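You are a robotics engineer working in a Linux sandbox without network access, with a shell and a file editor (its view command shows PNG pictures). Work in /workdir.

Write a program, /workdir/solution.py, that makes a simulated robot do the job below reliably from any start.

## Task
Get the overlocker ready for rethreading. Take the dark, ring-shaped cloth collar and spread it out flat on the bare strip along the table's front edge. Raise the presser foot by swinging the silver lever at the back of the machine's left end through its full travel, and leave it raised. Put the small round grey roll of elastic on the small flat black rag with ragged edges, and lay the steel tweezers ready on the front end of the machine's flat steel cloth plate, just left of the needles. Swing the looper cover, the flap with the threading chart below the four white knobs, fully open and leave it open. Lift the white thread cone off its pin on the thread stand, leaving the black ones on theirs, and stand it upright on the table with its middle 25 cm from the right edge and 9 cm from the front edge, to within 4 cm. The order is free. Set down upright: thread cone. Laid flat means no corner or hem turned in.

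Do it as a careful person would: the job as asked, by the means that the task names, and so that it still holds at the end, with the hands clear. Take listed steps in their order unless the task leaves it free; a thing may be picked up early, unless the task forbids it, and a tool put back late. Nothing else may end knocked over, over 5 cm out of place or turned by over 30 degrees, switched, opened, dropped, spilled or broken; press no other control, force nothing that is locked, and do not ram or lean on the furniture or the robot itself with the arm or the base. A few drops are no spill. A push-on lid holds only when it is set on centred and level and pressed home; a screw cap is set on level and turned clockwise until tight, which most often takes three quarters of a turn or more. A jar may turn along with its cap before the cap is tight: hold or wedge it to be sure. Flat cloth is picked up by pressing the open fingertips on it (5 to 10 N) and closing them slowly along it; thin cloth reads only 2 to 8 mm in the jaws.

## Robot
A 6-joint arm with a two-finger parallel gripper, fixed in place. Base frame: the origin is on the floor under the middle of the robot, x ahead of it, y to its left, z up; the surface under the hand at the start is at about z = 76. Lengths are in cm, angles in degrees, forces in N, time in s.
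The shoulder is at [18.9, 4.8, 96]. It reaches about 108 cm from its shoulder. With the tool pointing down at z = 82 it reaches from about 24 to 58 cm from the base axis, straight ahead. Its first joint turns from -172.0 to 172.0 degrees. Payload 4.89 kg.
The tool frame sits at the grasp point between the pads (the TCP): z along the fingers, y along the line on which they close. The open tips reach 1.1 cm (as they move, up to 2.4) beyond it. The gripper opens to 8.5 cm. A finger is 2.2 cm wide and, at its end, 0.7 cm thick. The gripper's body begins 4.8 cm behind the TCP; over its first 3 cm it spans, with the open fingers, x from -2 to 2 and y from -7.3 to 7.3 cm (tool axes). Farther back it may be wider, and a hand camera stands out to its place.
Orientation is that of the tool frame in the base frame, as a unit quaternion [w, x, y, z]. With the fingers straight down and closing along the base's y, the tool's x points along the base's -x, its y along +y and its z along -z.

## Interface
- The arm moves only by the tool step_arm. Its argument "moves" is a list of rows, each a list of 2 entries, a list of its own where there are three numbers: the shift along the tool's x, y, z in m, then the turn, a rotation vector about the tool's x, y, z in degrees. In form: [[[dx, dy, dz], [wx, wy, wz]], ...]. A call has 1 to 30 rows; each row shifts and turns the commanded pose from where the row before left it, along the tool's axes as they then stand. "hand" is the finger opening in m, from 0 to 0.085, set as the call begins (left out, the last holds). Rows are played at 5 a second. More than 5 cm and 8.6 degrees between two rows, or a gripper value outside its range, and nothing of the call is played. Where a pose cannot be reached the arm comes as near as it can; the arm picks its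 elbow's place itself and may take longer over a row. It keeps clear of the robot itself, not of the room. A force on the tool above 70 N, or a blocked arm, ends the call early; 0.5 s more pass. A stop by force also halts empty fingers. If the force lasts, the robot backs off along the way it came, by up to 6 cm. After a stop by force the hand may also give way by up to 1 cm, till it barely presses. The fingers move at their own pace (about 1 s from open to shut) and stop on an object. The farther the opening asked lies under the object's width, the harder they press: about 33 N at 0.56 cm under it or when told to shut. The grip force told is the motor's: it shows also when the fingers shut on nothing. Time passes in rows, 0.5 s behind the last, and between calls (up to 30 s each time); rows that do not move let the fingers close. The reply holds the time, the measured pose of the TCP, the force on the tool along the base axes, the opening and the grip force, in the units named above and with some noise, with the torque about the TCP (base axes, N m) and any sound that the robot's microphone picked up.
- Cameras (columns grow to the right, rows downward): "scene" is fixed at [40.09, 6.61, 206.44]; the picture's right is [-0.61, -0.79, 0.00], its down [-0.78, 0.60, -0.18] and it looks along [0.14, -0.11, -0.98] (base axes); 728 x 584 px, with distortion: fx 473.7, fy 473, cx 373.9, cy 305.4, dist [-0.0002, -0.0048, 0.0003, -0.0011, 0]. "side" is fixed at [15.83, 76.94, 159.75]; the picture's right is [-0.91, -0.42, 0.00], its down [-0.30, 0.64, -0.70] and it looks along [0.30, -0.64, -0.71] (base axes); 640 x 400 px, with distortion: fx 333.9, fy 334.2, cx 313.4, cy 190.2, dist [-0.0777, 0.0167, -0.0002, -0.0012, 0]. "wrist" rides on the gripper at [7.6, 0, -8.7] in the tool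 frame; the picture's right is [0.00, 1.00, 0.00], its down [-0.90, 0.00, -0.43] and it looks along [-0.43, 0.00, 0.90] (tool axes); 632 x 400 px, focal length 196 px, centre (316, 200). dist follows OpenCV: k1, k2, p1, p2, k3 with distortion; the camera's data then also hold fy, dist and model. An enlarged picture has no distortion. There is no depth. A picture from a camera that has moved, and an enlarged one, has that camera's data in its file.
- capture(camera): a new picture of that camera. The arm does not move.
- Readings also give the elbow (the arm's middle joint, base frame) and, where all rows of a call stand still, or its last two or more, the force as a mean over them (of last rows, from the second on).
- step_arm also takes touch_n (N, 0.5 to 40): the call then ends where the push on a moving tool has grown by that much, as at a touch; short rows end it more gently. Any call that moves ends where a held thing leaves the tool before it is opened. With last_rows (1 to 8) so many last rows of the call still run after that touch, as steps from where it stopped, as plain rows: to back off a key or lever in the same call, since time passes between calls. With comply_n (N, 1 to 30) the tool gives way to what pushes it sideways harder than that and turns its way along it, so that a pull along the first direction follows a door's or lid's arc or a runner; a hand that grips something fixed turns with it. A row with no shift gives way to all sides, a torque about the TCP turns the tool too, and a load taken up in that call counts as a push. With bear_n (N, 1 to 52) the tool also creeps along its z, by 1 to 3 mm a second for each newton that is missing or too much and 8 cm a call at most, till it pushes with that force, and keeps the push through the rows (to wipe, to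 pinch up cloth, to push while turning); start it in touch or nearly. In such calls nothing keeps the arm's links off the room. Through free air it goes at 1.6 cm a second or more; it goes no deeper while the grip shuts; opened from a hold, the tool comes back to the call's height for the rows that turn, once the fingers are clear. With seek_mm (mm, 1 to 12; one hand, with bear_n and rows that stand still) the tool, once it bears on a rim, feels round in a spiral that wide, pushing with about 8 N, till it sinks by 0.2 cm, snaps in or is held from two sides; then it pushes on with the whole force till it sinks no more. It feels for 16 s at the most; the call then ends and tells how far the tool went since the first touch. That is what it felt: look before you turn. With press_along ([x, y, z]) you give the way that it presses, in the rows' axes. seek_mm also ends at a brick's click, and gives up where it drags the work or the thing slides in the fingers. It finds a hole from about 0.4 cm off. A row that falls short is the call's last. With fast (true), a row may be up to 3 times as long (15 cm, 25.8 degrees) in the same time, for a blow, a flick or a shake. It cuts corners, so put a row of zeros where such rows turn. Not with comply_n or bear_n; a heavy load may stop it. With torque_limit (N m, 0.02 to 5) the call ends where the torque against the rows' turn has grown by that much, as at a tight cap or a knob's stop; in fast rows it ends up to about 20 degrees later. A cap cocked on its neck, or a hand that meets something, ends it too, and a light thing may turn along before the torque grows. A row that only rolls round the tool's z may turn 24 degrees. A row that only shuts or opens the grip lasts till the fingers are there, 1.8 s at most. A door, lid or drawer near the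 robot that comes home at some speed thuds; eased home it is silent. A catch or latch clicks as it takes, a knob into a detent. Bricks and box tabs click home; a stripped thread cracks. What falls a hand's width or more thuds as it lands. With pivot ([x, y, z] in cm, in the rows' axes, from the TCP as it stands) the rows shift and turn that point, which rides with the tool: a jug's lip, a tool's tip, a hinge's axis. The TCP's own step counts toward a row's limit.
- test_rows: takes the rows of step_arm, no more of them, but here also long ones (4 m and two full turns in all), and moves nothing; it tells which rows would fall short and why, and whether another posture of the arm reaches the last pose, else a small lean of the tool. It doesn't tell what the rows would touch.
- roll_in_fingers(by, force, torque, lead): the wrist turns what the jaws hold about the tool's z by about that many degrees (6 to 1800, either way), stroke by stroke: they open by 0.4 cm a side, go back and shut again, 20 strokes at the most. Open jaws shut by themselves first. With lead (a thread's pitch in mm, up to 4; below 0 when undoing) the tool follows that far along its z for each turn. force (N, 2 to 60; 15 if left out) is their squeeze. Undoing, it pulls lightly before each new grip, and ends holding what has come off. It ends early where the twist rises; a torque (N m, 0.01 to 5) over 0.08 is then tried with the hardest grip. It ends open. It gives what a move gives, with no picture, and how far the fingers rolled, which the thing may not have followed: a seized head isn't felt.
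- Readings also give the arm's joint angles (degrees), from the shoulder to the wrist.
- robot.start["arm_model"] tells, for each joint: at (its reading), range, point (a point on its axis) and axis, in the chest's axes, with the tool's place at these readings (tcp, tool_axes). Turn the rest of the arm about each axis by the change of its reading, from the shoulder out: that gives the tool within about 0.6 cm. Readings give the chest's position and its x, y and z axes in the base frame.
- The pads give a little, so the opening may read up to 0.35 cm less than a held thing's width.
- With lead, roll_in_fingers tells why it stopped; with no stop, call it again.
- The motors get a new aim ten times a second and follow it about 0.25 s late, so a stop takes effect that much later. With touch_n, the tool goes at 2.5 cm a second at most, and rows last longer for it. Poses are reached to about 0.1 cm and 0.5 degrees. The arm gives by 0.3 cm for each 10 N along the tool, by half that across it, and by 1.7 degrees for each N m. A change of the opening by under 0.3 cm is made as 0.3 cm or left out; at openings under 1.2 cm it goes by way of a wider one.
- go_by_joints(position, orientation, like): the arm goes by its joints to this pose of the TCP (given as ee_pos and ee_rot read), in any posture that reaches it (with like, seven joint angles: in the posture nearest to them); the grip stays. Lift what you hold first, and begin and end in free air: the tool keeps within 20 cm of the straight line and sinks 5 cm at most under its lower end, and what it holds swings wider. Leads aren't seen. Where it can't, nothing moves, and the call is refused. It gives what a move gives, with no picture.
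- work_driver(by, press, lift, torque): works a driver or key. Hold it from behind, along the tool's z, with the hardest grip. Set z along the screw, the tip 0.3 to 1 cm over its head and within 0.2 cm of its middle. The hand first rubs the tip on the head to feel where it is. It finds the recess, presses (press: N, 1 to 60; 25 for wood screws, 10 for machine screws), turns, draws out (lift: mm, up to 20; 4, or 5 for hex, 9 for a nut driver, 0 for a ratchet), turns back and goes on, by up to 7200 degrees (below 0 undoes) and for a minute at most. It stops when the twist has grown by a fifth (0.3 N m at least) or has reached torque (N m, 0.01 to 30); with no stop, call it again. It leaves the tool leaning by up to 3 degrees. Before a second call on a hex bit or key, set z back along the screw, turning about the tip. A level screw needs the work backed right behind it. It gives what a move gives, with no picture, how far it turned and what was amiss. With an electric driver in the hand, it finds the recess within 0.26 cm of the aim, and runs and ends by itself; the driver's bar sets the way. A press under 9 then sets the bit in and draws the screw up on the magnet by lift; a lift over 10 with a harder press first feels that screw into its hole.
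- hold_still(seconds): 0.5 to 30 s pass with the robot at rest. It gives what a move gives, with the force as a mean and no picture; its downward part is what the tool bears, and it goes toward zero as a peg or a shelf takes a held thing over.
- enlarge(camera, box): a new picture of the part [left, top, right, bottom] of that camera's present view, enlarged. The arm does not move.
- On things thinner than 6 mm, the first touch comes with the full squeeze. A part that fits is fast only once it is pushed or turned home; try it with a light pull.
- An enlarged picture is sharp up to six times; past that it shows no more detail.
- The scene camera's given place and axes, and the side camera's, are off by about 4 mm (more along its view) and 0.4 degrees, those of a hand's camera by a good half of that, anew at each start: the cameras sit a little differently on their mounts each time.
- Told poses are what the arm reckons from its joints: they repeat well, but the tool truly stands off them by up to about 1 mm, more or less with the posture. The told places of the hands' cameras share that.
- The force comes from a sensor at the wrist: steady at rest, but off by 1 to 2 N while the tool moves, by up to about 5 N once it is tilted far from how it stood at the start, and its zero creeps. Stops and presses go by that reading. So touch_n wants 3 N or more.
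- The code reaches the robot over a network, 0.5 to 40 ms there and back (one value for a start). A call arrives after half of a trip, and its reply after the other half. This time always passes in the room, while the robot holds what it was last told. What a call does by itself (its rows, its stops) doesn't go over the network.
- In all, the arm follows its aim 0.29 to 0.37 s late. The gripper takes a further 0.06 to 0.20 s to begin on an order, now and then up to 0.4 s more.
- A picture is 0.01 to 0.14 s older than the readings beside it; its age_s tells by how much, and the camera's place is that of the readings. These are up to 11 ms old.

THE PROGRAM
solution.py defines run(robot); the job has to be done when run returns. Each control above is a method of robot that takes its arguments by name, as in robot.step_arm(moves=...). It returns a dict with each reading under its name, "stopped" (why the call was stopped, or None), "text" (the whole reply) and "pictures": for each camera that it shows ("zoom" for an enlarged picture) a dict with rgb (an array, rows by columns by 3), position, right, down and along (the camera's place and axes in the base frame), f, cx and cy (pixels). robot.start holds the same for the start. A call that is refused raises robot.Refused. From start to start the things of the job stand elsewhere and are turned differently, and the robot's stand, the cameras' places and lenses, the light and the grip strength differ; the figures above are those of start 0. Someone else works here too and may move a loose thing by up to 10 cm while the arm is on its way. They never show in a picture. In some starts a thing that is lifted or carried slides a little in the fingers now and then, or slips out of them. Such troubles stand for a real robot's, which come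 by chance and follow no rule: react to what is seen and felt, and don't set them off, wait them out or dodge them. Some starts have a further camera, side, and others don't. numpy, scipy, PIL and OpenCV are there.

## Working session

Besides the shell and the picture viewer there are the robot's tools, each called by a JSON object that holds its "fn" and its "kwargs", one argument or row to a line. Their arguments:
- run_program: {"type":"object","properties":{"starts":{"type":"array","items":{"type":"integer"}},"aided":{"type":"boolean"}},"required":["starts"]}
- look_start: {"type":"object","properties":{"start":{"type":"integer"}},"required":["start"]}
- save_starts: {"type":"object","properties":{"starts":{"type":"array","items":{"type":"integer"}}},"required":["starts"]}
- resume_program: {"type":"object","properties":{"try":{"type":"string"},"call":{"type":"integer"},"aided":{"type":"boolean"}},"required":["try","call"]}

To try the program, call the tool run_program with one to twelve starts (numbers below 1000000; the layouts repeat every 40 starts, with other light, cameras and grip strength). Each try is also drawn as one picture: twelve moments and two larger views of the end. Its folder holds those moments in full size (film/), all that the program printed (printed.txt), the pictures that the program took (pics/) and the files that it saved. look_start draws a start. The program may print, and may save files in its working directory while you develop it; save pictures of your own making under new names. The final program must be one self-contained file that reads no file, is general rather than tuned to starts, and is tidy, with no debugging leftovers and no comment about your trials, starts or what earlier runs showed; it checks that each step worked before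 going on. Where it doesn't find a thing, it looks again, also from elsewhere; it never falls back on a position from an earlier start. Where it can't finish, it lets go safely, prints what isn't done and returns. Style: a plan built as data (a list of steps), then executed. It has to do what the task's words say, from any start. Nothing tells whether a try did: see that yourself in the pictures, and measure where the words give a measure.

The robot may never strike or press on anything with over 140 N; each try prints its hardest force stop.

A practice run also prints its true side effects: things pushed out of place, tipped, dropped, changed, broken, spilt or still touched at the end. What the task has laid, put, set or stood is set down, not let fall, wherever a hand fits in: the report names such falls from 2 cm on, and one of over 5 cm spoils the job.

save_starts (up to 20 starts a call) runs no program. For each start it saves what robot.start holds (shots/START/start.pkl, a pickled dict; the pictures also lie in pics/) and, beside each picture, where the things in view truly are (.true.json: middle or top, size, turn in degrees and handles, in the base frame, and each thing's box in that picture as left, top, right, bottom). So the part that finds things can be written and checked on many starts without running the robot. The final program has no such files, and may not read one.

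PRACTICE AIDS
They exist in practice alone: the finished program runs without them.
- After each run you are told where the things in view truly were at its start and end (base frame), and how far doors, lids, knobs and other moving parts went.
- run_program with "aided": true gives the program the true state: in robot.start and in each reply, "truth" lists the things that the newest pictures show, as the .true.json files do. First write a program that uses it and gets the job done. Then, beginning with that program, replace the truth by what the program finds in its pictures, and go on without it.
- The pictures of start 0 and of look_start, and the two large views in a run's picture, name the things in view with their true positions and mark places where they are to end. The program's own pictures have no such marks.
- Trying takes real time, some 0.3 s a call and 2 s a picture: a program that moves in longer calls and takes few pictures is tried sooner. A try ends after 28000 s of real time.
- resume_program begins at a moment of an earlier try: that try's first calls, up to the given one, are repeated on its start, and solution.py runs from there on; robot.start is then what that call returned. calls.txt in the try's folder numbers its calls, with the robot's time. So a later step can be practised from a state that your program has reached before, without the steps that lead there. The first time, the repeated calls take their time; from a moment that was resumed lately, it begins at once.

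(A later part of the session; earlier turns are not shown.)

{"fn": "run_program", "kwargs": {
  "starts": [640,641,643,645,647,654,658,661,666,674]
}}

```text
start 640: the program ran to its end; ended at 221 s after 135 calls; force stops 0; side effects: none; picture: runs/062_start640/film.png
truly, at the start (base frame, cm): collar middle [63.3, -1.9, 80.2], its own corners [[61.8, 0.7, 76.1], [60.1, -6.4, 77.1], [66.8, -6.6, 82.6], [68.8, 2.4, 76.3]], 67% lying open; sewing table front top [35.5, -9.0, 76.0], turned -90.0 degrees; foot lifter lever middle [83.0, -5.2, 95.0], turned to -0.0 degrees (shut 0.0, open 40.0); elastic roll middle [51.1, -24.2, 76.6], turned 83.0 degrees; rag middle [60.2, -47.3, 76.2], its own corners [[58.2, -38.6, 76.1], [55.3, -53.9, 76.2], [65.9, -54.8, 76.1], [64.4, -40.1, 76.1]], 100% lying open; tweezers middle [42.6, -24.4, 76.4], turned -69.0 degrees; cloth plate top [66.0, -7.0, 82.5], turned -90.0 degrees; looper cover middle [66.7, -23.4, 84.5], turned to -0.0 degrees (shut 0.0, open 80.0); part-used thread cone middle [78.2, -57.4, 98.4], turned -30.0 degrees; lamp head middle [65.2, -12.2, 108.6], turned to 0.0 degrees (shut -50.0, open 50.0); foot pressure screw middle [75.8, -11.0, 100.6], turned to 0.0 degrees (shut -180.0, open 180.0); lamp neck middle [74.7, -23.2, 105.2], turned to 0.0 degrees (shut -25.0, open 70.0); left needle tension knob middle [65.8, -19.9, 93.7], turned to 0.0 degrees (shut -120.0, open 120.0); oil plug middle [77.4, -20.5, 99.6], turned -90.0 degrees; machine thread middle [80.1, -25.2, 107.5]; right needle tension knob middle [65.8, -23.1, 93.7], turned to 0.0 degrees (shut -120.0, open 120.0)
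truly, at the end (base frame, cm): collar middle [37.5, 21.4, 76.3], its own corners [[33.8, 27.9, 76.1], [30.7, 16.6, 76.1], [42.0, 15.2, 76.2], [42.6, 30.6, 76.1]], 100% lying open; sewing table front top [35.5, -9.0, 76.0], turned -90.0 degrees; foot lifter lever middle [83.0, -6.1, 92.6], turned to 40.0 degrees (shut 0.0, open 40.0); elastic roll middle [60.3, -47.3, 76.7], turned 83.0 degrees; rag middle [60.2, -47.8, 76.1], its own corners [[58.1, -39.1, 76.1], [55.4, -54.4, 76.2], [66.0, -55.3, 76.1], [64.4, -40.5, 76.1]], 100% lying open; tweezers middle [65.8, -6.6, 82.9], turned 57.0 degrees; cloth plate top [66.0, -7.0, 82.5], turned -90.0 degrees; looper cover middle [59.8, -23.4, 79.2], turned to 80.0 degrees (shut 0.0, open 80.0); part-used thread cone middle [31.4, -45.7, 82.4], turned -12.0 degrees
truly, parts that move: foot lifter lever turns from 0 (shut) to 40 (open) degrees: -0 at the start, -0 to 40 on the way, 40 at the end; looper cover turns from 0 (shut) to 80 (open) degrees: -0 at the start, -0 to 80 on the way, 80 at the end; lamp head turns from -50 (shut) to 50 (open) degrees: 0 at the start, 0 to 0 on the way, 0 at the end; foot pressure screw turns from -180 (shut) to 180 (open) degrees: 0 at the start, 0 to 0 on the way, 0 at the end; lamp neck turns from -25 (shut) to 70 (open) degrees: 0 at the start, 0 to 0 on the way, 0 at the end; left needle tension knob turns from -120 (shut) to 120 (open) degrees: 0 at the start, 0 to 0 on the way, 0 at the end; right needle tension knob turns from -120 (shut) to 120 (open) degrees: 0 at the start, 0 to 0 on the way, 0 at the end; needle bar slides from 0 (shut) to 20 (open) mm: 0 at the start, 0 to 0 on the way, 0 at the end
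All done.

start 641: the program ran to its end; ended at 228 s after 135 calls; force stops 0; side effects: none; picture: runs/062_start641/film.png
truly, at the start (base frame, cm): collar middle [63.3, -1.9, 80.2], its own corners [[61.8, 0.7, 76.1], [60.1, -6.4, 77.1], [66.8, -6.6, 82.6], [68.8, 2.5, 76.3]], 67% lying open; sewing table front top [35.5, -9.0, 76.0], turned -90.0 degrees; foot lifter lever middle [83.0, -5.2, 95.0], turned to -0.0 degrees (shut 0.0, open 40.0); elastic roll middle [53.8, -27.6, 76.6], turned -90.0 degrees; rag middle [60.3, -47.3, 76.2], its own corners [[58.2, -38.6, 76.1], [55.4, -53.9, 76.2], [66.0, -54.8, 76.1], [64.4, -40.1, 76.1]], 100% lying open; tweezers middle [46.3, -26.4, 76.4], turned -56.0 degrees; cloth plate top [66.0, -7.0, 82.5], turned -90.0 degrees; looper cover middle [66.7, -23.3, 84.5], turned to -0.0 degrees (shut 0.0, open 80.0); part-used thread cone middle [78.2, -57.4, 98.4], turned -30.0 degrees; lamp head middle [65.2, -12.2, 108.6], turned to 0.0 degrees (shut -50.0, open 50.0); lamp neck middle [74.7, -23.2, 105.2], turned to 0.0 degrees (shut -25.0, open 70.0); left needle tension knob middle [65.8, -19.9, 93.7], turned to 0.0 degrees (shut -120.0, open 120.0); right needle tension knob middle [65.8, -23.1, 93.7], turned to 0.0 degrees (shut -120.0, open 120.0); upper looper tension knob middle [65.8, -26.3, 93.7], turned to 0.0 degrees (shut -120.0, open 120.0); machine thread middle [70.8, -38.5, 106.5]; machine thread middle [78.0, -29.7, 107.5]
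truly, at the end (base frame, cm): collar middle [36.7, 22.9, 76.3], its own corners [[32.6, 29.0, 76.1], [30.3, 17.4, 76.1], [41.7, 17.2, 76.1], [40.9, 32.7, 76.1]], 100% lying open; sewing table front top [35.5, -9.0, 76.0], turned -90.0 degrees; foot lifter lever middle [83.0, -6.1, 92.6], turned to 40.0 degrees (shut 0.0, open 40.0); elastic roll middle [60.5, -47.1, 76.7], turned -90.0 degrees; rag middle [60.2, -47.9, 76.1], its own corners [[58.2, -39.2, 76.1], [55.3, -54.5, 76.1], [65.9, -55.5, 76.1], [64.4, -40.8, 76.1]], 100% lying open; tweezers middle [65.8, -6.6, 82.9], turned 56.0 degrees; cloth plate top [66.0, -7.0, 82.5], turned -90.0 degrees; looper cover middle [59.8, -23.3, 79.2], turned to 80.0 degrees (shut 0.0, open 80.0); part-used thread cone middle [31.4, -44.6, 82.4], turned -9.0 degrees
truly, parts that move: foot lifter lever turns from 0 (shut) to 40 (open) degrees: -0 at the start, -0 to 40 on the way, 40 at the end; looper cover turns from 0 (shut) to 80 (open) degrees: -0 at the start, -0 to 80 on the way, 80 at the end; lamp head turns from -50 (shut) to 50 (open) degrees: 0 at the start, 0 to 0 on the way, 0 at the end; lamp neck turns from -25 (shut) to 70 (open) degrees: 0 at the start, 0 to 0 on the way, 0 at the end; left needle tension knob turns from -120 (shut) to 120 (open) degrees: 0 at the start, 0 to 0 on the way, 0 at the end; right needle tension knob turns from -120 (shut) to 120 (open) degrees: 0 at the start, 0 to 0 on the way, 0 at the end; upper looper tension knob turns from -120 (shut) to 120 (open) degrees: 0 at the start, 0 to 0 on the way, 0 at the end; lower looper tension knob turns from -120 (shut) to 120 (open) degrees: 0 at the start, 0 to 0 on the way, 0 at the end
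All done.

start 643: the program ran to its end; ended at 440 s after 243 calls; force stops 0; side effects: none; picture: runs/062_start643/film.png
truly, at the start (base frame, cm): collar middle [53.1, 36.4, 80.2], its own corners [[50.2, 37.2, 76.1], [54.1, 30.9, 77.1], [59.0, 35.6, 82.6], [54.0, 43.4, 76.3]], 67% lying open; sewing table front top [38.5, 11.7, 76.0], turned -45.0 degrees; foot lifter lever middle [69.4, 48.0, 95.0], turned to -0.0 degrees (shut 0.0, open 40.0); elastic roll middle [59.7, -2.7, 76.6], turned -62.0 degrees; rag middle [83.1, 2.1, 76.2], its own corners [[75.5, 6.8, 76.1], [84.3, -6.0, 76.2], [92.5, 0.8, 76.1], [81.0, 10.2, 76.1]], 100% lying open; tweezers middle [61.1, 7.3, 76.4], turned 121.0 degrees; cloth plate top [58.7, 34.7, 82.5], turned -45.0 degrees; looper cover middle [70.7, 23.6, 84.5], turned to -0.0 degrees (shut 0.0, open 80.0); part-used thread cone middle [103.0, 7.7, 98.4], turned 15.0 degrees; lamp head middle [61.8, 30.4, 108.6], turned to 0.0 degrees (shut -50.0, open 50.0); right needle tension knob middle [69.9, 23.1, 93.7], turned to 0.0 degrees (shut -120.0, open 120.0); upper looper tension knob middle [72.2, 20.9, 93.7], turned to 0.0 degrees (shut -120.0, open 120.0); machine thread middle [84.3, 15.8, 106.5]; left needle tension knob middle [67.6, 25.4, 93.7], turned to 0.0 degrees (shut -120.0, open 120.0); lower looper tension knob middle [74.4, 18.6, 93.7], turned to 0.0 degrees (shut -120.0, open 120.0); lamp neck middle [76.2, 29.4, 105.2], turned to 0.0 degrees (shut -25.0, open 70.0)
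truly, at the end (base frame, cm): collar middle [17.5, 33.5, 76.3], its own corners [[10.2, 33.2, 76.3], [18.6, 25.0, 76.1], [24.8, 34.5, 76.1], [11.6, 42.1, 76.1]], 100% lying open; sewing table front top [38.5, 11.7, 76.0], turned -45.0 degrees; foot lifter lever middle [70.1, 47.3, 92.6], turned to 40.0 degrees (shut 0.0, open 40.0); elastic roll middle [83.2, 2.4, 76.7], turned -62.0 degrees; rag middle [83.2, 1.8, 76.2], its own corners [[75.6, 6.6, 76.1], [84.4, -6.3, 76.1], [92.6, 0.5, 76.1], [81.1, 9.9, 76.1]], 100% lying open; tweezers middle [58.3, 34.8, 82.9], turned 102.0 degrees; cloth plate top [58.7, 34.7, 82.5], turned -45.0 degrees; looper cover middle [65.8, 18.7, 79.2], turned to 80.0 degrees (shut 0.0, open 80.0); part-used thread cone middle [60.5, -16.8, 82.4], turned 27.0 degrees
truly, parts that move: foot lifter lever turns from 0 (shut) to 40 (open) degrees: -0 at the start, -0 to 40 on the way, 40 at the end; looper cover turns from 0 (shut) to 80 (open) degrees: -0 at the start, -0 to 80 on the way, 80 at the end; lamp head turns from -50 (shut) to 50 (open) degrees: 0 at the start, 0 to 0 on the way, 0 at the end; right needle tension knob turns from -120 (shut) to 120 (open) degrees: 0 at the start, 0 to 0 on the way, 0 at the end; upper looper tension knob turns from -120 (shut) to 120 (open) degrees: 0 at the start, 0 to 0 on the way, 0 at the end; left needle tension knob turns from -120 (shut) to 120 (open) degrees: 0 at the start, 0 to 0 on the way, 0 at the end; lower looper tension knob turns from -120 (shut) to 120 (open) degrees: 0 at the start, 0 to 0 on the way, 0 at the end; lamp neck turns from -25 (shut) to 70 (open) degrees: 0 at the start, 0 to 0 on the way, 0 at the end
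All done.

start 645: the program ran to its end; ended at 522 s after 280 calls; force stops 0; side effects: none; picture: runs/062_start645/film.png
truly, at the start (base frame, cm): collar middle [63.3, 18.1, 80.2], its own corners [[61.8, 20.7, 76.1], [60.1, 13.6, 77.1], [66.8, 13.4, 82.6], [68.8, 22.4, 76.3]], 67% lying open; sewing table front top [35.5, 11.0, 76.0], turned -90.0 degrees; foot lifter lever middle [83.0, 14.8, 95.0], turned to -0.0 degrees (shut 0.0, open 40.0); elastic roll middle [43.4, -5.5, 76.6], turned -35.0 degrees; rag middle [60.3, -27.3, 76.2], its own corners [[58.2, -18.6, 76.1], [55.3, -33.9, 76.2], [65.9, -34.8, 76.1], [64.4, -20.1, 76.1]], 100% lying open; tweezers middle [54.9, -4.9, 76.4], turned 81.0 degrees; cloth plate top [66.0, 13.0, 82.5], turned -90.0 degrees; looper cover middle [66.7, -3.4, 84.5], turned to -0.0 degrees (shut 0.0, open 80.0); part-used thread cone middle [78.2, -37.4, 98.4], turned -30.0 degrees; lamp head middle [65.2, 7.8, 108.6], turned to 0.0 degrees (shut -50.0, open 50.0)
truly, at the end (base frame, cm): collar middle [34.3, 42.0, 76.3], its own corners [[27.8, 45.9, 76.5], [30.8, 35.0, 76.7], [41.3, 38.6, 76.1], [34.3, 52.4, 76.1]], 100% lying open; sewing table front top [35.5, 11.0, 76.0], turned -90.0 degrees; foot lifter lever middle [83.0, 13.9, 92.6], turned to 40.0 degrees (shut 0.0, open 40.0); elastic roll middle [60.3, -27.4, 76.7], turned -36.0 degrees; rag middle [60.1, -27.4, 76.2], its own corners [[58.2, -18.7, 76.1], [55.2, -34.0, 76.2], [65.8, -35.0, 76.1], [64.4, -20.2, 76.1]], 100% lying open; tweezers middle [65.8, 13.4, 82.9], turned 56.0 degrees; cloth plate top [66.0, 13.0, 82.5], turned -90.0 degrees; looper cover middle [59.8, -3.4, 79.2], turned to 80.0 degrees (shut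 0.0, open 80.0); part-used thread cone middle [30.6, -25.8, 82.4], turned 8.0 degrees
truly, parts that move: foot lifter lever turns from 0 (shut) to 40 (open) degrees: -0 at the start, -0 to 40 on the way, 40 at the end; looper cover turns from 0 (shut) to 80 (open) degrees: -0 at the start, -0 to 80 on the way, 80 at the end; lamp head turns from -50 (shut) to 50 (open) degrees: 0 at the start, 0 to 0 on the way, 0 at the end; foot pressure screw turns from -180 (shut) to 180 (open) degrees: 0 at the start, 0 to 0 on the way, 0 at the end; left needle tension knob turns from -120 (shut) to 120 (open) degrees: 0 at the start, 0 to 0 on the way, 0 at the end; lamp neck turns from -25 (shut) to 70 (open) degrees: 0 at the start, 0 to 0 on the way, 0 at the end; needle bar slides from 0 (shut) to 20 (open) mm: 0 at the start, 0 to 0 on the way, 0 at the end; tweezers arm turns from 0 (shut) to 4 (open) degrees: -0 at the start, -0 to 4.4 on the way, -0 at the end
spread the collar flat on the front strip: Trouble('the fingers closed to 0.00 cm, which is not the thing')
spread the collar flat on the front strip: Trouble('the fingers closed to 0.07 cm, which is not the thing')
All done.

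start 647: the program ran to its end; ended at 242 s after 140 calls; force stops 0; side effects: none; picture: runs/062_start647/film.png
truly, at the start (base frame, cm): collar middle [68.3, 13.1, 80.2], its own corners [[66.8, 15.7, 76.1], [65.1, 8.6, 77.1], [71.8, 8.4, 82.6], [73.8, 17.4, 76.3]], 67% lying open; sewing table front top [40.5, 6.0, 76.0], turned -90.0 degrees; foot lifter lever middle [88.0, 9.8, 95.0], turned to -0.0 degrees (shut 0.0, open 40.0); elastic roll middle [55.0, -13.9, 76.6], turned -14.0 degrees; rag middle [65.2, -32.3, 76.2], its own corners [[63.2, -23.6, 76.1], [60.3, -38.9, 76.2], [70.9, -39.8, 76.1], [69.4, -25.1, 76.1]], 100% lying open; tweezers middle [45.6, -14.3, 76.4], turned 118.0 degrees; cloth plate top [71.0, 8.0, 82.5], turned -90.0 degrees; looper cover middle [71.7, -8.4, 84.5], turned to -0.0 degrees (shut 0.0, open 80.0); part-used thread cone middle [83.2, -42.4, 98.4], turned -30.0 degrees; lamp head middle [70.2, 2.8, 108.6], turned to 0.0 degrees (shut -50.0, open 50.0); left needle tension knob middle [70.8, -4.9, 93.7], turned to 0.0 degrees (shut -120.0, open 120.0); right needle tension knob middle [70.8, -8.1, 93.7], turned to 0.0 degrees (shut -120.0, open 120.0); foot pressure screw middle [80.8, 4.0, 100.6], turned to 0.0 degrees (shut -180.0, open 180.0); lamp neck middle [79.7, -8.2, 105.2], turned to 0.0 degrees (shut -25.0, open 70.0); upper looper tension knob middle [70.8, -11.3, 93.7], turned to 0.0 degrees (shut -120.0, open 120.0); lower looper tension knob middle [70.8, -14.5, 93.7], turned to 0.0 degrees (shut -120.0, open 120.0)
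truly, at the end (base frame, cm): collar middle [38.3, 38.0, 76.3], its own corners [[34.2, 44.2, 76.5], [31.7, 33.2, 76.1], [43.0, 32.1, 76.1], [42.9, 47.6, 76.1]], 100% lying open; sewing table front top [40.5, 6.0, 76.0], turned -90.0 degrees; foot lifter lever middle [88.0, 8.9, 92.6], turned to 40.0 degrees (shut 0.0, open 40.0); elastic roll middle [65.5, -32.2, 76.7], turned -14.0 degrees; rag middle [65.2, -32.5, 76.1], its own corners [[63.1, -23.8, 76.1], [60.3, -39.1, 76.1], [70.9, -40.1, 76.1], [69.4, -25.3, 76.1]], 100% lying open; tweezers middle [71.1, 8.2, 82.9], turned -123.0 degrees; cloth plate top [71.0, 8.0, 82.5], turned -90.0 degrees; looper cover middle [64.8, -8.4, 79.2], turned to 80.0 degrees (shut 0.0, open 80.0); part-used thread cone middle [35.4, -30.1, 82.4], turned -1.0 degrees
truly, parts that move: foot lifter lever turns from 0 (shut) to 40 (open) degrees: -0 at the start, -0 to 40 on the way, 40 at the end; looper cover turns from 0 (shut) to 80 (open) degrees: -0 at the start, -0 to 80 on the way, 80 at the end; lamp head turns from -50 (shut) to 50 (open) degrees: 0 at the start, 0 to 0 on the way, 0 at the end; left needle tension knob turns from -120 (shut) to 120 (open) degrees: 0 at the start, 0 to 0 on the way, 0 at the end; right needle tension knob turns from -120 (shut) to 120 (open) degrees: 0 at the start, 0 to 0 on the way, 0 at the end; foot pressure screw turns from -180 (shut) to 180 (open) degrees: 0 at the start, 0 to 0 on the way, 0 at the end; lamp neck turns from -25 (shut) to 70 (open) degrees: 0 at the start, 0 to 0 on the way, 0 at the end; upper looper tension knob turns from -120 (shut) to 120 (open) degrees: 0 at the start, 0 to 0 on the way, 0 at the end
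All done.

start 654: the program ran to its end; ended at 319 s after 178 calls; force stops 0; side effects: none; picture: runs/062_start654/film.png
truly, at the start (base frame, cm): collar middle [63.3, -11.9, 80.2], its own corners [[61.8, -9.3, 76.1], [60.1, -16.4, 77.1], [66.8, -16.6, 82.6], [68.8, -7.6, 76.3]], 67% lying open; sewing table front top [35.5, -19.0, 76.0], turned -90.0 degrees; foot lifter lever middle [83.0, -15.2, 95.0], turned to -0.0 degrees (shut 0.0, open 40.0); elastic roll middle [47.8, -37.3, 76.6], turned -84.0 degrees; rag middle [60.2, -57.3, 76.2], its own corners [[58.2, -48.6, 76.1], [55.3, -63.9, 76.2], [65.9, -64.8, 76.1], [64.4, -50.1, 76.1]], 100% lying open; tweezers middle [57.2, -37.4, 76.4], turned -82.0 degrees; cloth plate top [66.0, -17.0, 82.5], turned -90.0 degrees; looper cover middle [66.7, -33.4, 84.5], turned to -0.0 degrees (shut 0.0, open 80.0); part-used thread cone middle [78.2, -67.4, 98.4], turned -30.0 degrees; lamp head middle [65.2, -22.2, 108.6], turned to 0.0 degrees (shut -50.0, open 50.0)
truly, at the end (base frame, cm): collar middle [36.7, 9.0, 76.3], its own corners [[33.9, 15.8, 76.3], [29.1, 5.0, 76.1], [40.1, 2.6, 76.1], [42.8, 17.9, 76.1]], 100% lying open; sewing table front top [35.5, -19.0, 76.0], turned -90.0 degrees; foot lifter lever middle [83.0, -16.1, 92.6], turned to 40.0 degrees (shut 0.0, open 40.0); elastic roll middle [60.6, -57.3, 76.7], turned -84.0 degrees; rag middle [60.2, -57.4, 76.1], its own corners [[58.3, -48.7, 76.1], [55.3, -64.0, 76.1], [65.9, -65.0, 76.1], [64.5, -50.3, 76.1]], 100% lying open; tweezers middle [66.5, -16.6, 82.9], turned -121.0 degrees; cloth plate top [66.0, -17.0, 82.5], turned -90.0 degrees; looper cover middle [59.8, -33.4, 79.2], turned to 80.0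 degrees (shut 0.0, open 80.0); part-used thread cone middle [30.9, -55.4, 82.4], turned -19.0 degrees
truly, parts that move: foot lifter lever turns from 0 (shut) to 40 (open) degrees: -0 at the start, -0 to 40 on the way, 40 at the end; looper cover turns from 0 (shut) to 80 (open) degrees: -0 at the start, -0 to 80 on the way, 80 at the end; lamp head turns from -50 (shut) to 50 (open) degrees: 0 at the start, 0 to 0 on the way, 0 at the end; needle bar slides from 0 (shut) to 20 (open) mm: 0 at the start, 0 to 0 on the way, 0 at the end; upper looper tension knob turns from -120 (shut) to 120 (open) degrees: 0 at the start, 0 to 0 on the way, 0 at the end; right needle tension knob turns from -120 (shut) to 120 (open) degrees: 0 at the start, 0 to 0 on the way, 0 at the end; lower looper tension knob turns from -120 (shut) to 120 (open) degrees: 0 at the start, 0 to 0 on the way, 0 at the end; left needle tension knob turns from -120 (shut) to 120 (open) degrees: 0 at the start, 0 to 0 on the way, 0 at the end
All done.

start 658: the program ran to its end; ended at 460 s after 268 calls; force stops 0; side effects: none; picture: runs/062_start658/film.png
truly, at the start (base frame, cm): collar middle [63.3, 8.1, 80.2], its own corners [[61.8, 10.7, 76.1], [60.1, 3.6, 77.1], [66.8, 3.4, 82.6], [68.8, 12.5, 76.3]], 67% lying open; sewing table front top [35.5, 1.0, 76.0], turned -90.0 degrees; foot lifter lever middle [83.0, 4.8, 95.0], turned to -0.0 degrees (shut 0.0, open 40.0); elastic roll middle [53.0, -17.2, 76.6], turned -67.0 degrees; rag middle [60.3, -37.3, 76.2], its own corners [[58.2, -28.6, 76.1], [55.4, -43.9, 76.2], [66.0, -44.8, 76.1], [64.4, -30.1, 76.1]], 100% lying open; tweezers middle [42.8, -17.4, 76.4], turned -99.0 degrees; cloth plate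 top [66.0, 3.0, 82.5], turned -90.0 degrees; looper cover middle [66.7, -13.3, 84.5], turned to -0.0 degrees (shut 0.0, open 80.0); part-used thread cone middle [78.2, -47.4, 98.4], turned -30.0 degrees; lamp head middle [65.2, -2.2, 108.6], turned to 0.0 degrees (shut -50.0, open 50.0); foot pressure screw middle [75.8, -1.0, 100.6], turned to 0.0 degrees (shut -180.0, open 180.0); left needle tension knob middle [65.8, -9.9, 93.7], turned to 0.0 degrees (shut -120.0, open 120.0); lamp neck middle [74.7, -13.2, 105.2], turned to 0.0 degrees (shut -25.0, open 70.0); right needle tension knob middle [65.8, -13.1, 93.7], turned to 0.0 degrees (shut -120.0, open 120.0); needle bar middle [69.1, -1.6, 87.6], slid to 0.0 (shut 0.0, open 2.0); upper looper tension knob middle [65.8, -16.3, 93.7], turned to 0.0 degrees (shut -120.0, open 120.0)
truly, at the end (base frame, cm): collar middle [39.0, 33.6, 76.3], its own corners [[36.6, 40.1, 76.1], [31.1, 30.1, 76.1], [41.9, 27.1, 76.1], [45.6, 42.1, 76.1]], 100% lying open; sewing table front top [35.5, 1.0, 76.0], turned -90.0 degrees; foot lifter lever middle [83.0, 3.9, 92.6], turned to 40.0 degrees (shut 0.0, open 40.0); elastic roll middle [60.5, -37.1, 76.7], turned -67.0 degrees; rag middle [60.2, -38.2, 76.1], its own corners [[58.2, -29.5, 76.1], [55.2, -44.8, 76.2], [65.8, -45.8, 76.1], [64.4, -31.1, 76.1]], 100% lying open; tweezers middle [66.1, 3.3, 82.9], turned -123.0 degrees; cloth plate top [66.0, 3.0, 82.5], turned -90.0 degrees; looper cover middle [59.8, -13.3, 79.2], turned to 80.0 degrees (shut 0.0, open 80.0); part-used thread cone middle [31.0, -35.1, 82.4], turned -4.0 degrees
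truly, parts that move: foot lifter lever turns from 0 (shut) to 40 (open) degrees: -0 at the start, -0 to 40 on the way, 40 at the end; looper cover turns from 0 (shut) to 80 (open) degrees: -0 at the start, -0 to 80 on the way, 80 at the end; lamp head turns from -50 (shut) to 50 (open) degrees: 0 at the start, 0 to 0 on the way, 0 at the end; foot pressure screw turns from -180 (shut) to 180 (open) degrees: 0 at the start, 0 to 0 on the way, 0 at the end; left needle tension knob turns from -120 (shut) to 120 (open) degrees: 0 at the start, 0 to 0 on the way, 0 at the end; lamp neck turns from -25 (shut) to 70 (open) degrees: 0 at the start, 0 to 0 on the way, 0 at the end; right needle tension knob turns from -120 (shut) to 120 (open) degrees: 0 at the start, 0 to 0 on the way, 0 at the end; needle bar slides from 0 (shut) to 20 (open) mm: 0 at the start, 0 to 0 on the way, 0 at the end
All done.

start 661: the program ran to its end; ended at 499 s after 286 calls; force stops 0; side effects: none; picture: runs/062_start661/film.png
truly, at the start (base frame, cm): collar middle [63.3, 18.1, 80.2], its own corners [[61.8, 20.7, 76.1], [60.1, 13.6, 77.1], [66.8, 13.4, 82.6], [68.8, 22.5, 76.3]], 67% lying open; sewing table front top [35.5, 11.0, 76.0], turned -90.0 degrees; foot lifter lever middle [83.0, 14.8, 95.0], turned to -0.0 degrees (shut 0.0, open 40.0); elastic roll middle [52.0, -7.3, 76.6], turned 38.0 degrees; rag middle [60.3, -27.3, 76.2], its own corners [[58.2, -18.6, 76.1], [55.4, -33.9, 76.2], [66.0, -34.8, 76.1], [64.4, -20.1, 76.1]], 100% lying open; tweezers middle [41.6, -3.8, 76.4], turned 116.0 degrees; cloth plate top [66.0, 13.0, 82.5], turned -90.0 degrees; looper cover middle [66.7, -3.3, 84.5], turned to -0.0 degrees (shut 0.0,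 open 80.0); part-used thread cone middle [78.2, -37.4, 98.4], turned -30.0 degrees; lamp head middle [65.2, 7.8, 108.6], turned to 0.0 degrees (shut -50.0, open 50.0)
truly, at the end (base frame, cm): collar middle [38.1, 37.4, 76.3], its own corners [[33.5, 43.3, 76.2], [32.1, 31.6, 76.1], [43.4, 32.0, 76.1], [41.7, 47.4, 76.1]], 100% lying open; sewing table front top [35.5, 11.0, 76.0], turned -90.0 degrees; foot lifter lever middle [83.0, 13.9, 92.6], turned to 40.0 degrees (shut 0.0, open 40.0); elastic roll middle [60.4, -27.2, 76.7], turned 38.0 degrees; rag middle [60.3, -27.5, 76.2], its own corners [[58.8, -18.8, 76.2], [55.1, -33.9, 76.2], [65.6, -35.3, 76.1], [64.9, -20.7, 76.1]], 100% lying open; tweezers middle [66.1, 13.2, 82.9], turned -122.0 degrees; cloth plate top [66.0, 13.0, 82.5], turned -90.0 degrees; looper cover middle [59.8, -3.3, 79.2], turned to 80.0 degrees (shut 0.0, open 80.0); part-used thread cone middle [30.8, -26.6, 82.4], turned 12.0 degrees
truly, parts that move: foot lifter lever turns from 0 (shut) to 40 (open) degrees: -0 at the start, -0 to 40 on the way, 40 at the end; looper cover turns from 0 (shut) to 80 (open) degrees: -0 at the start, -0 to 80 on the way, 80 at the end; lamp head turns from -50 (shut) to 50 (open) degrees: 0 at the start, 0 to 0 on the way, 0 at the end; foot pressure screw turns from -180 (shut) to 180 (open) degrees: 0 at the start, 0 to 0 on the way, 0 at the end; tweezers arm turns from 0 (shut) to 4 (open) degrees: -0 at the start, -0 to 4.3 on the way, -0 at the end; needle bar slides from 0 (shut) to 20 (open) mm: 0 at the start, 0 to 0 on the way, 0 at the end; left needle tension knob turns from -120 (shut) to 120 (open) degrees: 0 at the start, 0 to 0 on the way, 0 at the end; presser foot slides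 from 0 (shut) to 8 (open) mm: -0 at the start, -0 to 8 on the way, 8 at the end
All done.

start 666: the program ran to its end; ended at 318 s after 188 calls; force stops 0; side effects: none; picture: runs/062_start666/film.png
truly, at the start (base frame, cm): collar middle [63.3, 8.1, 80.2], its own corners [[61.8, 10.7, 76.1], [60.1, 3.6, 77.1], [66.8, 3.4, 82.6], [68.8, 12.4, 76.3]], 67% lying open; sewing table front top [35.5, 1.0, 76.0], turned -90.0 degrees; foot lifter lever middle [83.0, 4.8, 95.0], turned to -0.0 degrees (shut 0.0, open 40.0); elastic roll middle [42.1, -17.8, 76.6], turned -127.0 degrees; rag middle [60.2, -37.3, 76.2], its own corners [[58.2, -28.6, 76.1], [55.3, -43.9, 76.2], [65.9, -44.8, 76.1], [64.4, -30.1, 76.1]], 100% lying open; tweezers middle [57.2, -17.4, 76.4], turned -82.0 degrees; cloth plate top [66.0, 3.0, 82.5], turned -90.0 degrees; looper cover middle [66.7, -13.4, 84.5], turned to -0.0 degrees (shut 0.0, open 80.0); part-used thread cone middle [78.2, -47.4, 98.4], turned -30.0 degrees; lamp head middle [65.2, -2.2, 108.6], turned to 0.0 degrees (shut -50.0, open 50.0); lamp neck middle [74.7, -13.2, 105.2], turned to 0.0 degrees (shut -25.0, open 70.0); foot pressure screw middle [75.8, -1.0, 100.6], turned to 0.0 degrees (shut -180.0, open 180.0); left needle tension knob middle [65.8, -9.9, 93.7], turned to 0.0 degrees (shut -120.0, open 120.0); right needle tension knob middle [65.8, -13.1, 93.7], turned to 0.0 degrees (shut -120.0, open 120.0); upper looper tension knob middle [65.8, -16.3, 93.7], turned to 0.0 degrees (shut -120.0, open 120.0); machine thread middle [80.1, -15.2, 107.5]
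truly, at the end (base frame, cm): collar middle [39.0, 31.4, 76.3], its own corners [[34.7, 37.7, 76.3], [32.8, 26.2, 76.1], [44.0, 25.6, 76.1], [43.3, 41.0, 76.1]], 100% lying open; sewing table front top [35.5, 1.0, 76.0], turned -90.0 degrees; foot lifter lever middle [83.0, 3.9, 92.6], turned to 40.0 degrees (shut 0.0, open 40.0); elastic roll middle [60.5, -37.3, 76.7], turned -127.0 degrees; rag middle [60.2, -37.3, 76.1], its own corners [[58.2, -28.6, 76.1], [55.3, -43.9, 76.2], [65.9, -44.8, 76.1], [64.4, -30.1, 76.1]], 100% lying open; tweezers middle [66.0, 3.4, 82.9], turned 57.0 degrees; cloth plate top [66.0, 3.0, 82.5], turned -90.0 degrees; looper cover middle [59.8, -13.4, 79.2], turned to 80.0 degrees (shut 0.0, open 80.0); part-used thread cone middle [30.8, -36.2, 82.4], turned -3.0 degrees
truly, parts that move: foot lifter lever turns from 0 (shut) to 40 (open) degrees: -0 at the start, -0 to 40 on the way, 40 at the end; looper cover turns from 0 (shut) to 80 (open) degrees: -0 at the start, -0 to 80 on the way, 80 at the end; lamp head turns from -50 (shut) to 50 (open) degrees: 0 at the start, 0 to 0 on the way, 0 at the end; lamp neck turns from -25 (shut) to 70 (open) degrees: 0 at the start, 0 to 0 on the way, 0 at the end; foot pressure screw turns from -180 (shut) to 180 (open) degrees: 0 at the start, 0 to 0 on the way, 0 at the end; left needle tension knob turns from -120 (shut) to 120 (open) degrees: 0 at the start, 0 to 0 on the way, 0 at the end; right needle tension knob turns from -120 (shut) to 120 (open) degrees: 0 at the start, 0 to 0 on the way, 0 at the end; upper looper tension knob turns from -120 (shut) to 120 (open) degrees: 0 at the start, 0 to 0 on the way, 0 at the end
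lay the tweezers on the cloth plate: Trouble('the fingers found no room beside the tweezers')
All done.

start 674: the program ran to its end; ended at 537 s after 295 calls; force stops 0; side effects: none; picture: runs/062_start674/film.png
truly, at the start (base frame, cm): collar middle [68.3, 3.1, 80.2], its own corners [[66.8, 5.7, 76.1], [65.1, -1.4, 77.1], [71.8, -1.6, 82.6], [73.8, 7.5, 76.3]], 67% lying open; sewing table front top [40.5, -4.0, 76.0], turned -90.0 degrees; foot lifter lever middle [88.0, -0.2, 95.0], turned to -0.0 degrees (shut 0.0, open 40.0); elastic roll middle [50.2, -17.0, 76.6], turned 117.0 degrees; rag middle [65.3, -42.3, 76.2], its own corners [[63.2, -33.6, 76.1], [60.4, -48.9, 76.2], [71.0, -49.8, 76.1], [69.4, -35.1, 76.1]], 100% lying open; tweezers middle [62.2, -22.4, 76.4], turned -82.0 degrees; cloth plate top [71.0, -2.0, 82.5], turned -90.0 degrees; looper cover middle [71.7, -18.3, 84.5], turned to -0.0 degrees (shut 0.0, open 80.0); part-used thread cone middle [83.2, -52.4, 98.4], turned -30.0 degrees; lamp head middle [70.2, -7.2, 108.6], turned to 0.0 degrees (shut -50.0, open 50.0); machine thread middle [75.8, -33.5, 106.5]; lamp neck middle [79.7, -18.2, 105.2], turned to 0.0 degrees (shut -25.0, open 70.0); machine thread middle [79.2, -30.7, 106.5]; upper looper tension knob middle [70.8, -21.3, 93.7], turned to 0.0 degrees (shut -120.0, open 120.0); right needle tension knob middle [70.8, -18.1, 93.7], turned to 0.0 degrees (shut -120.0, open 120.0); lower looper tension knob middle [70.8, -24.5, 93.7], turned to 0.0 degrees (shut -120.0, open 120.0)
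truly, at the end (base frame, cm): collar middle [41.8, 25.2, 76.3], its own corners [[41.4, 32.5, 76.1], [33.4, 24.0, 76.1], [43.0, 17.8, 76.1], [50.5, 31.2, 76.1]], 100% lying open; sewing table front top [40.5, -4.0, 76.0], turned -90.0 degrees; foot lifter lever middle [88.0, -1.1, 92.6], turned to 40.0 degrees (shut 0.0, open 40.0); elastic roll middle [65.6, -42.2, 76.7], turned 117.0 degrees; rag middle [65.2, -42.2, 76.1], its own corners [[63.2, -33.6, 76.1], [60.3, -48.8, 76.1], [70.9, -49.8, 76.1], [69.4, -35.1, 76.1]], 100% lying open; tweezers middle [71.3, -1.6, 82.9], turned -121.0 degrees; cloth plate top [71.0, -2.0, 82.5], turned -90.0 degrees; looper cover middle [64.8, -18.3, 79.2], turned to 80.0 degrees (shut 0.0, open 80.0); part-used thread cone middle [36.0, -40.1, 82.4], turned -10.0 degrees
truly, parts that move: foot lifter lever turns from 0 (shut) to 40 (open) degrees: -0 at the start, -0 to 40 on the way, 40 at the end; looper cover turns from 0 (shut) to 80 (open) degrees: -0 at the start, -0 to 80 on the way, 80 at the end; lamp head turns from -50 (shut) to 50 (open) degrees: 0 at the start, 0 to 0 on the way, 0 at the end; lamp neck turns from -25 (shut) to 70 (open) degrees: 0 at the start, 0 to 0 on the way, 0 at the end; upper looper tension knob turns from -120 (shut) to 120 (open) degrees: 0 at the start, 0 to 0 on the way, 0 at the end; right needle tension knob turns from -120 (shut) to 120 (open) degrees: 0 at the start, 0 to 0 on the way, 0 at the end; lower looper tension knob turns from -120 (shut) to 120 (open) degrees: 0 at the start, 0 to 0 on the way, 0 at the end; left needle tension knob turns from -120 (shut) to 120 (open) degrees: 0 at the start, 0 to 0 on the way, 0 at the end
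spread the collar flat on the front strip: Trouble('the fingers closed to 0.00 cm, which is not the thing')
All done.
```

```bash
cd /workdir/dev && cat lastcollar.py && python lastcollar.py 062
```

```text
from vw import *
from common import cam
import sys
T=[]
for d in dirs(*sys.argv[1:]):
    fs=sorted(glob.glob(f'/workdir/runs/{d}/pics/*_zoom.png'))
    for f in fs[::-1][:40]:
        c=cam(f)
        if c['along'][2]>-0.8: continue
        v=View(c,Frame(TABLE_HEIGHT*UP)); ctr=v.at_height(v.rgb.shape[1]/2,v.rgb.shape[0]/2,0.4)
        P=grid(ctr,14,14,0.1,0.4); ms=dark_patches(v,P)
        if not ms: continue
        m=ms[0]; a=m.sum()*0.01; h=ndimage.binary_fill_holes(m).sum()*0.01-a
        if 110<a<150 and h>22:
            C=Collar(m,P); T.append(top(v,C.middle,12,size=255,gamma=0.45,txt='%s a%.0f s%.0f d%.1f U%.2f'%(d[-3:],C.area,C.spread,C.dent,C.unevenness()))); break
sheet(T,5)
```

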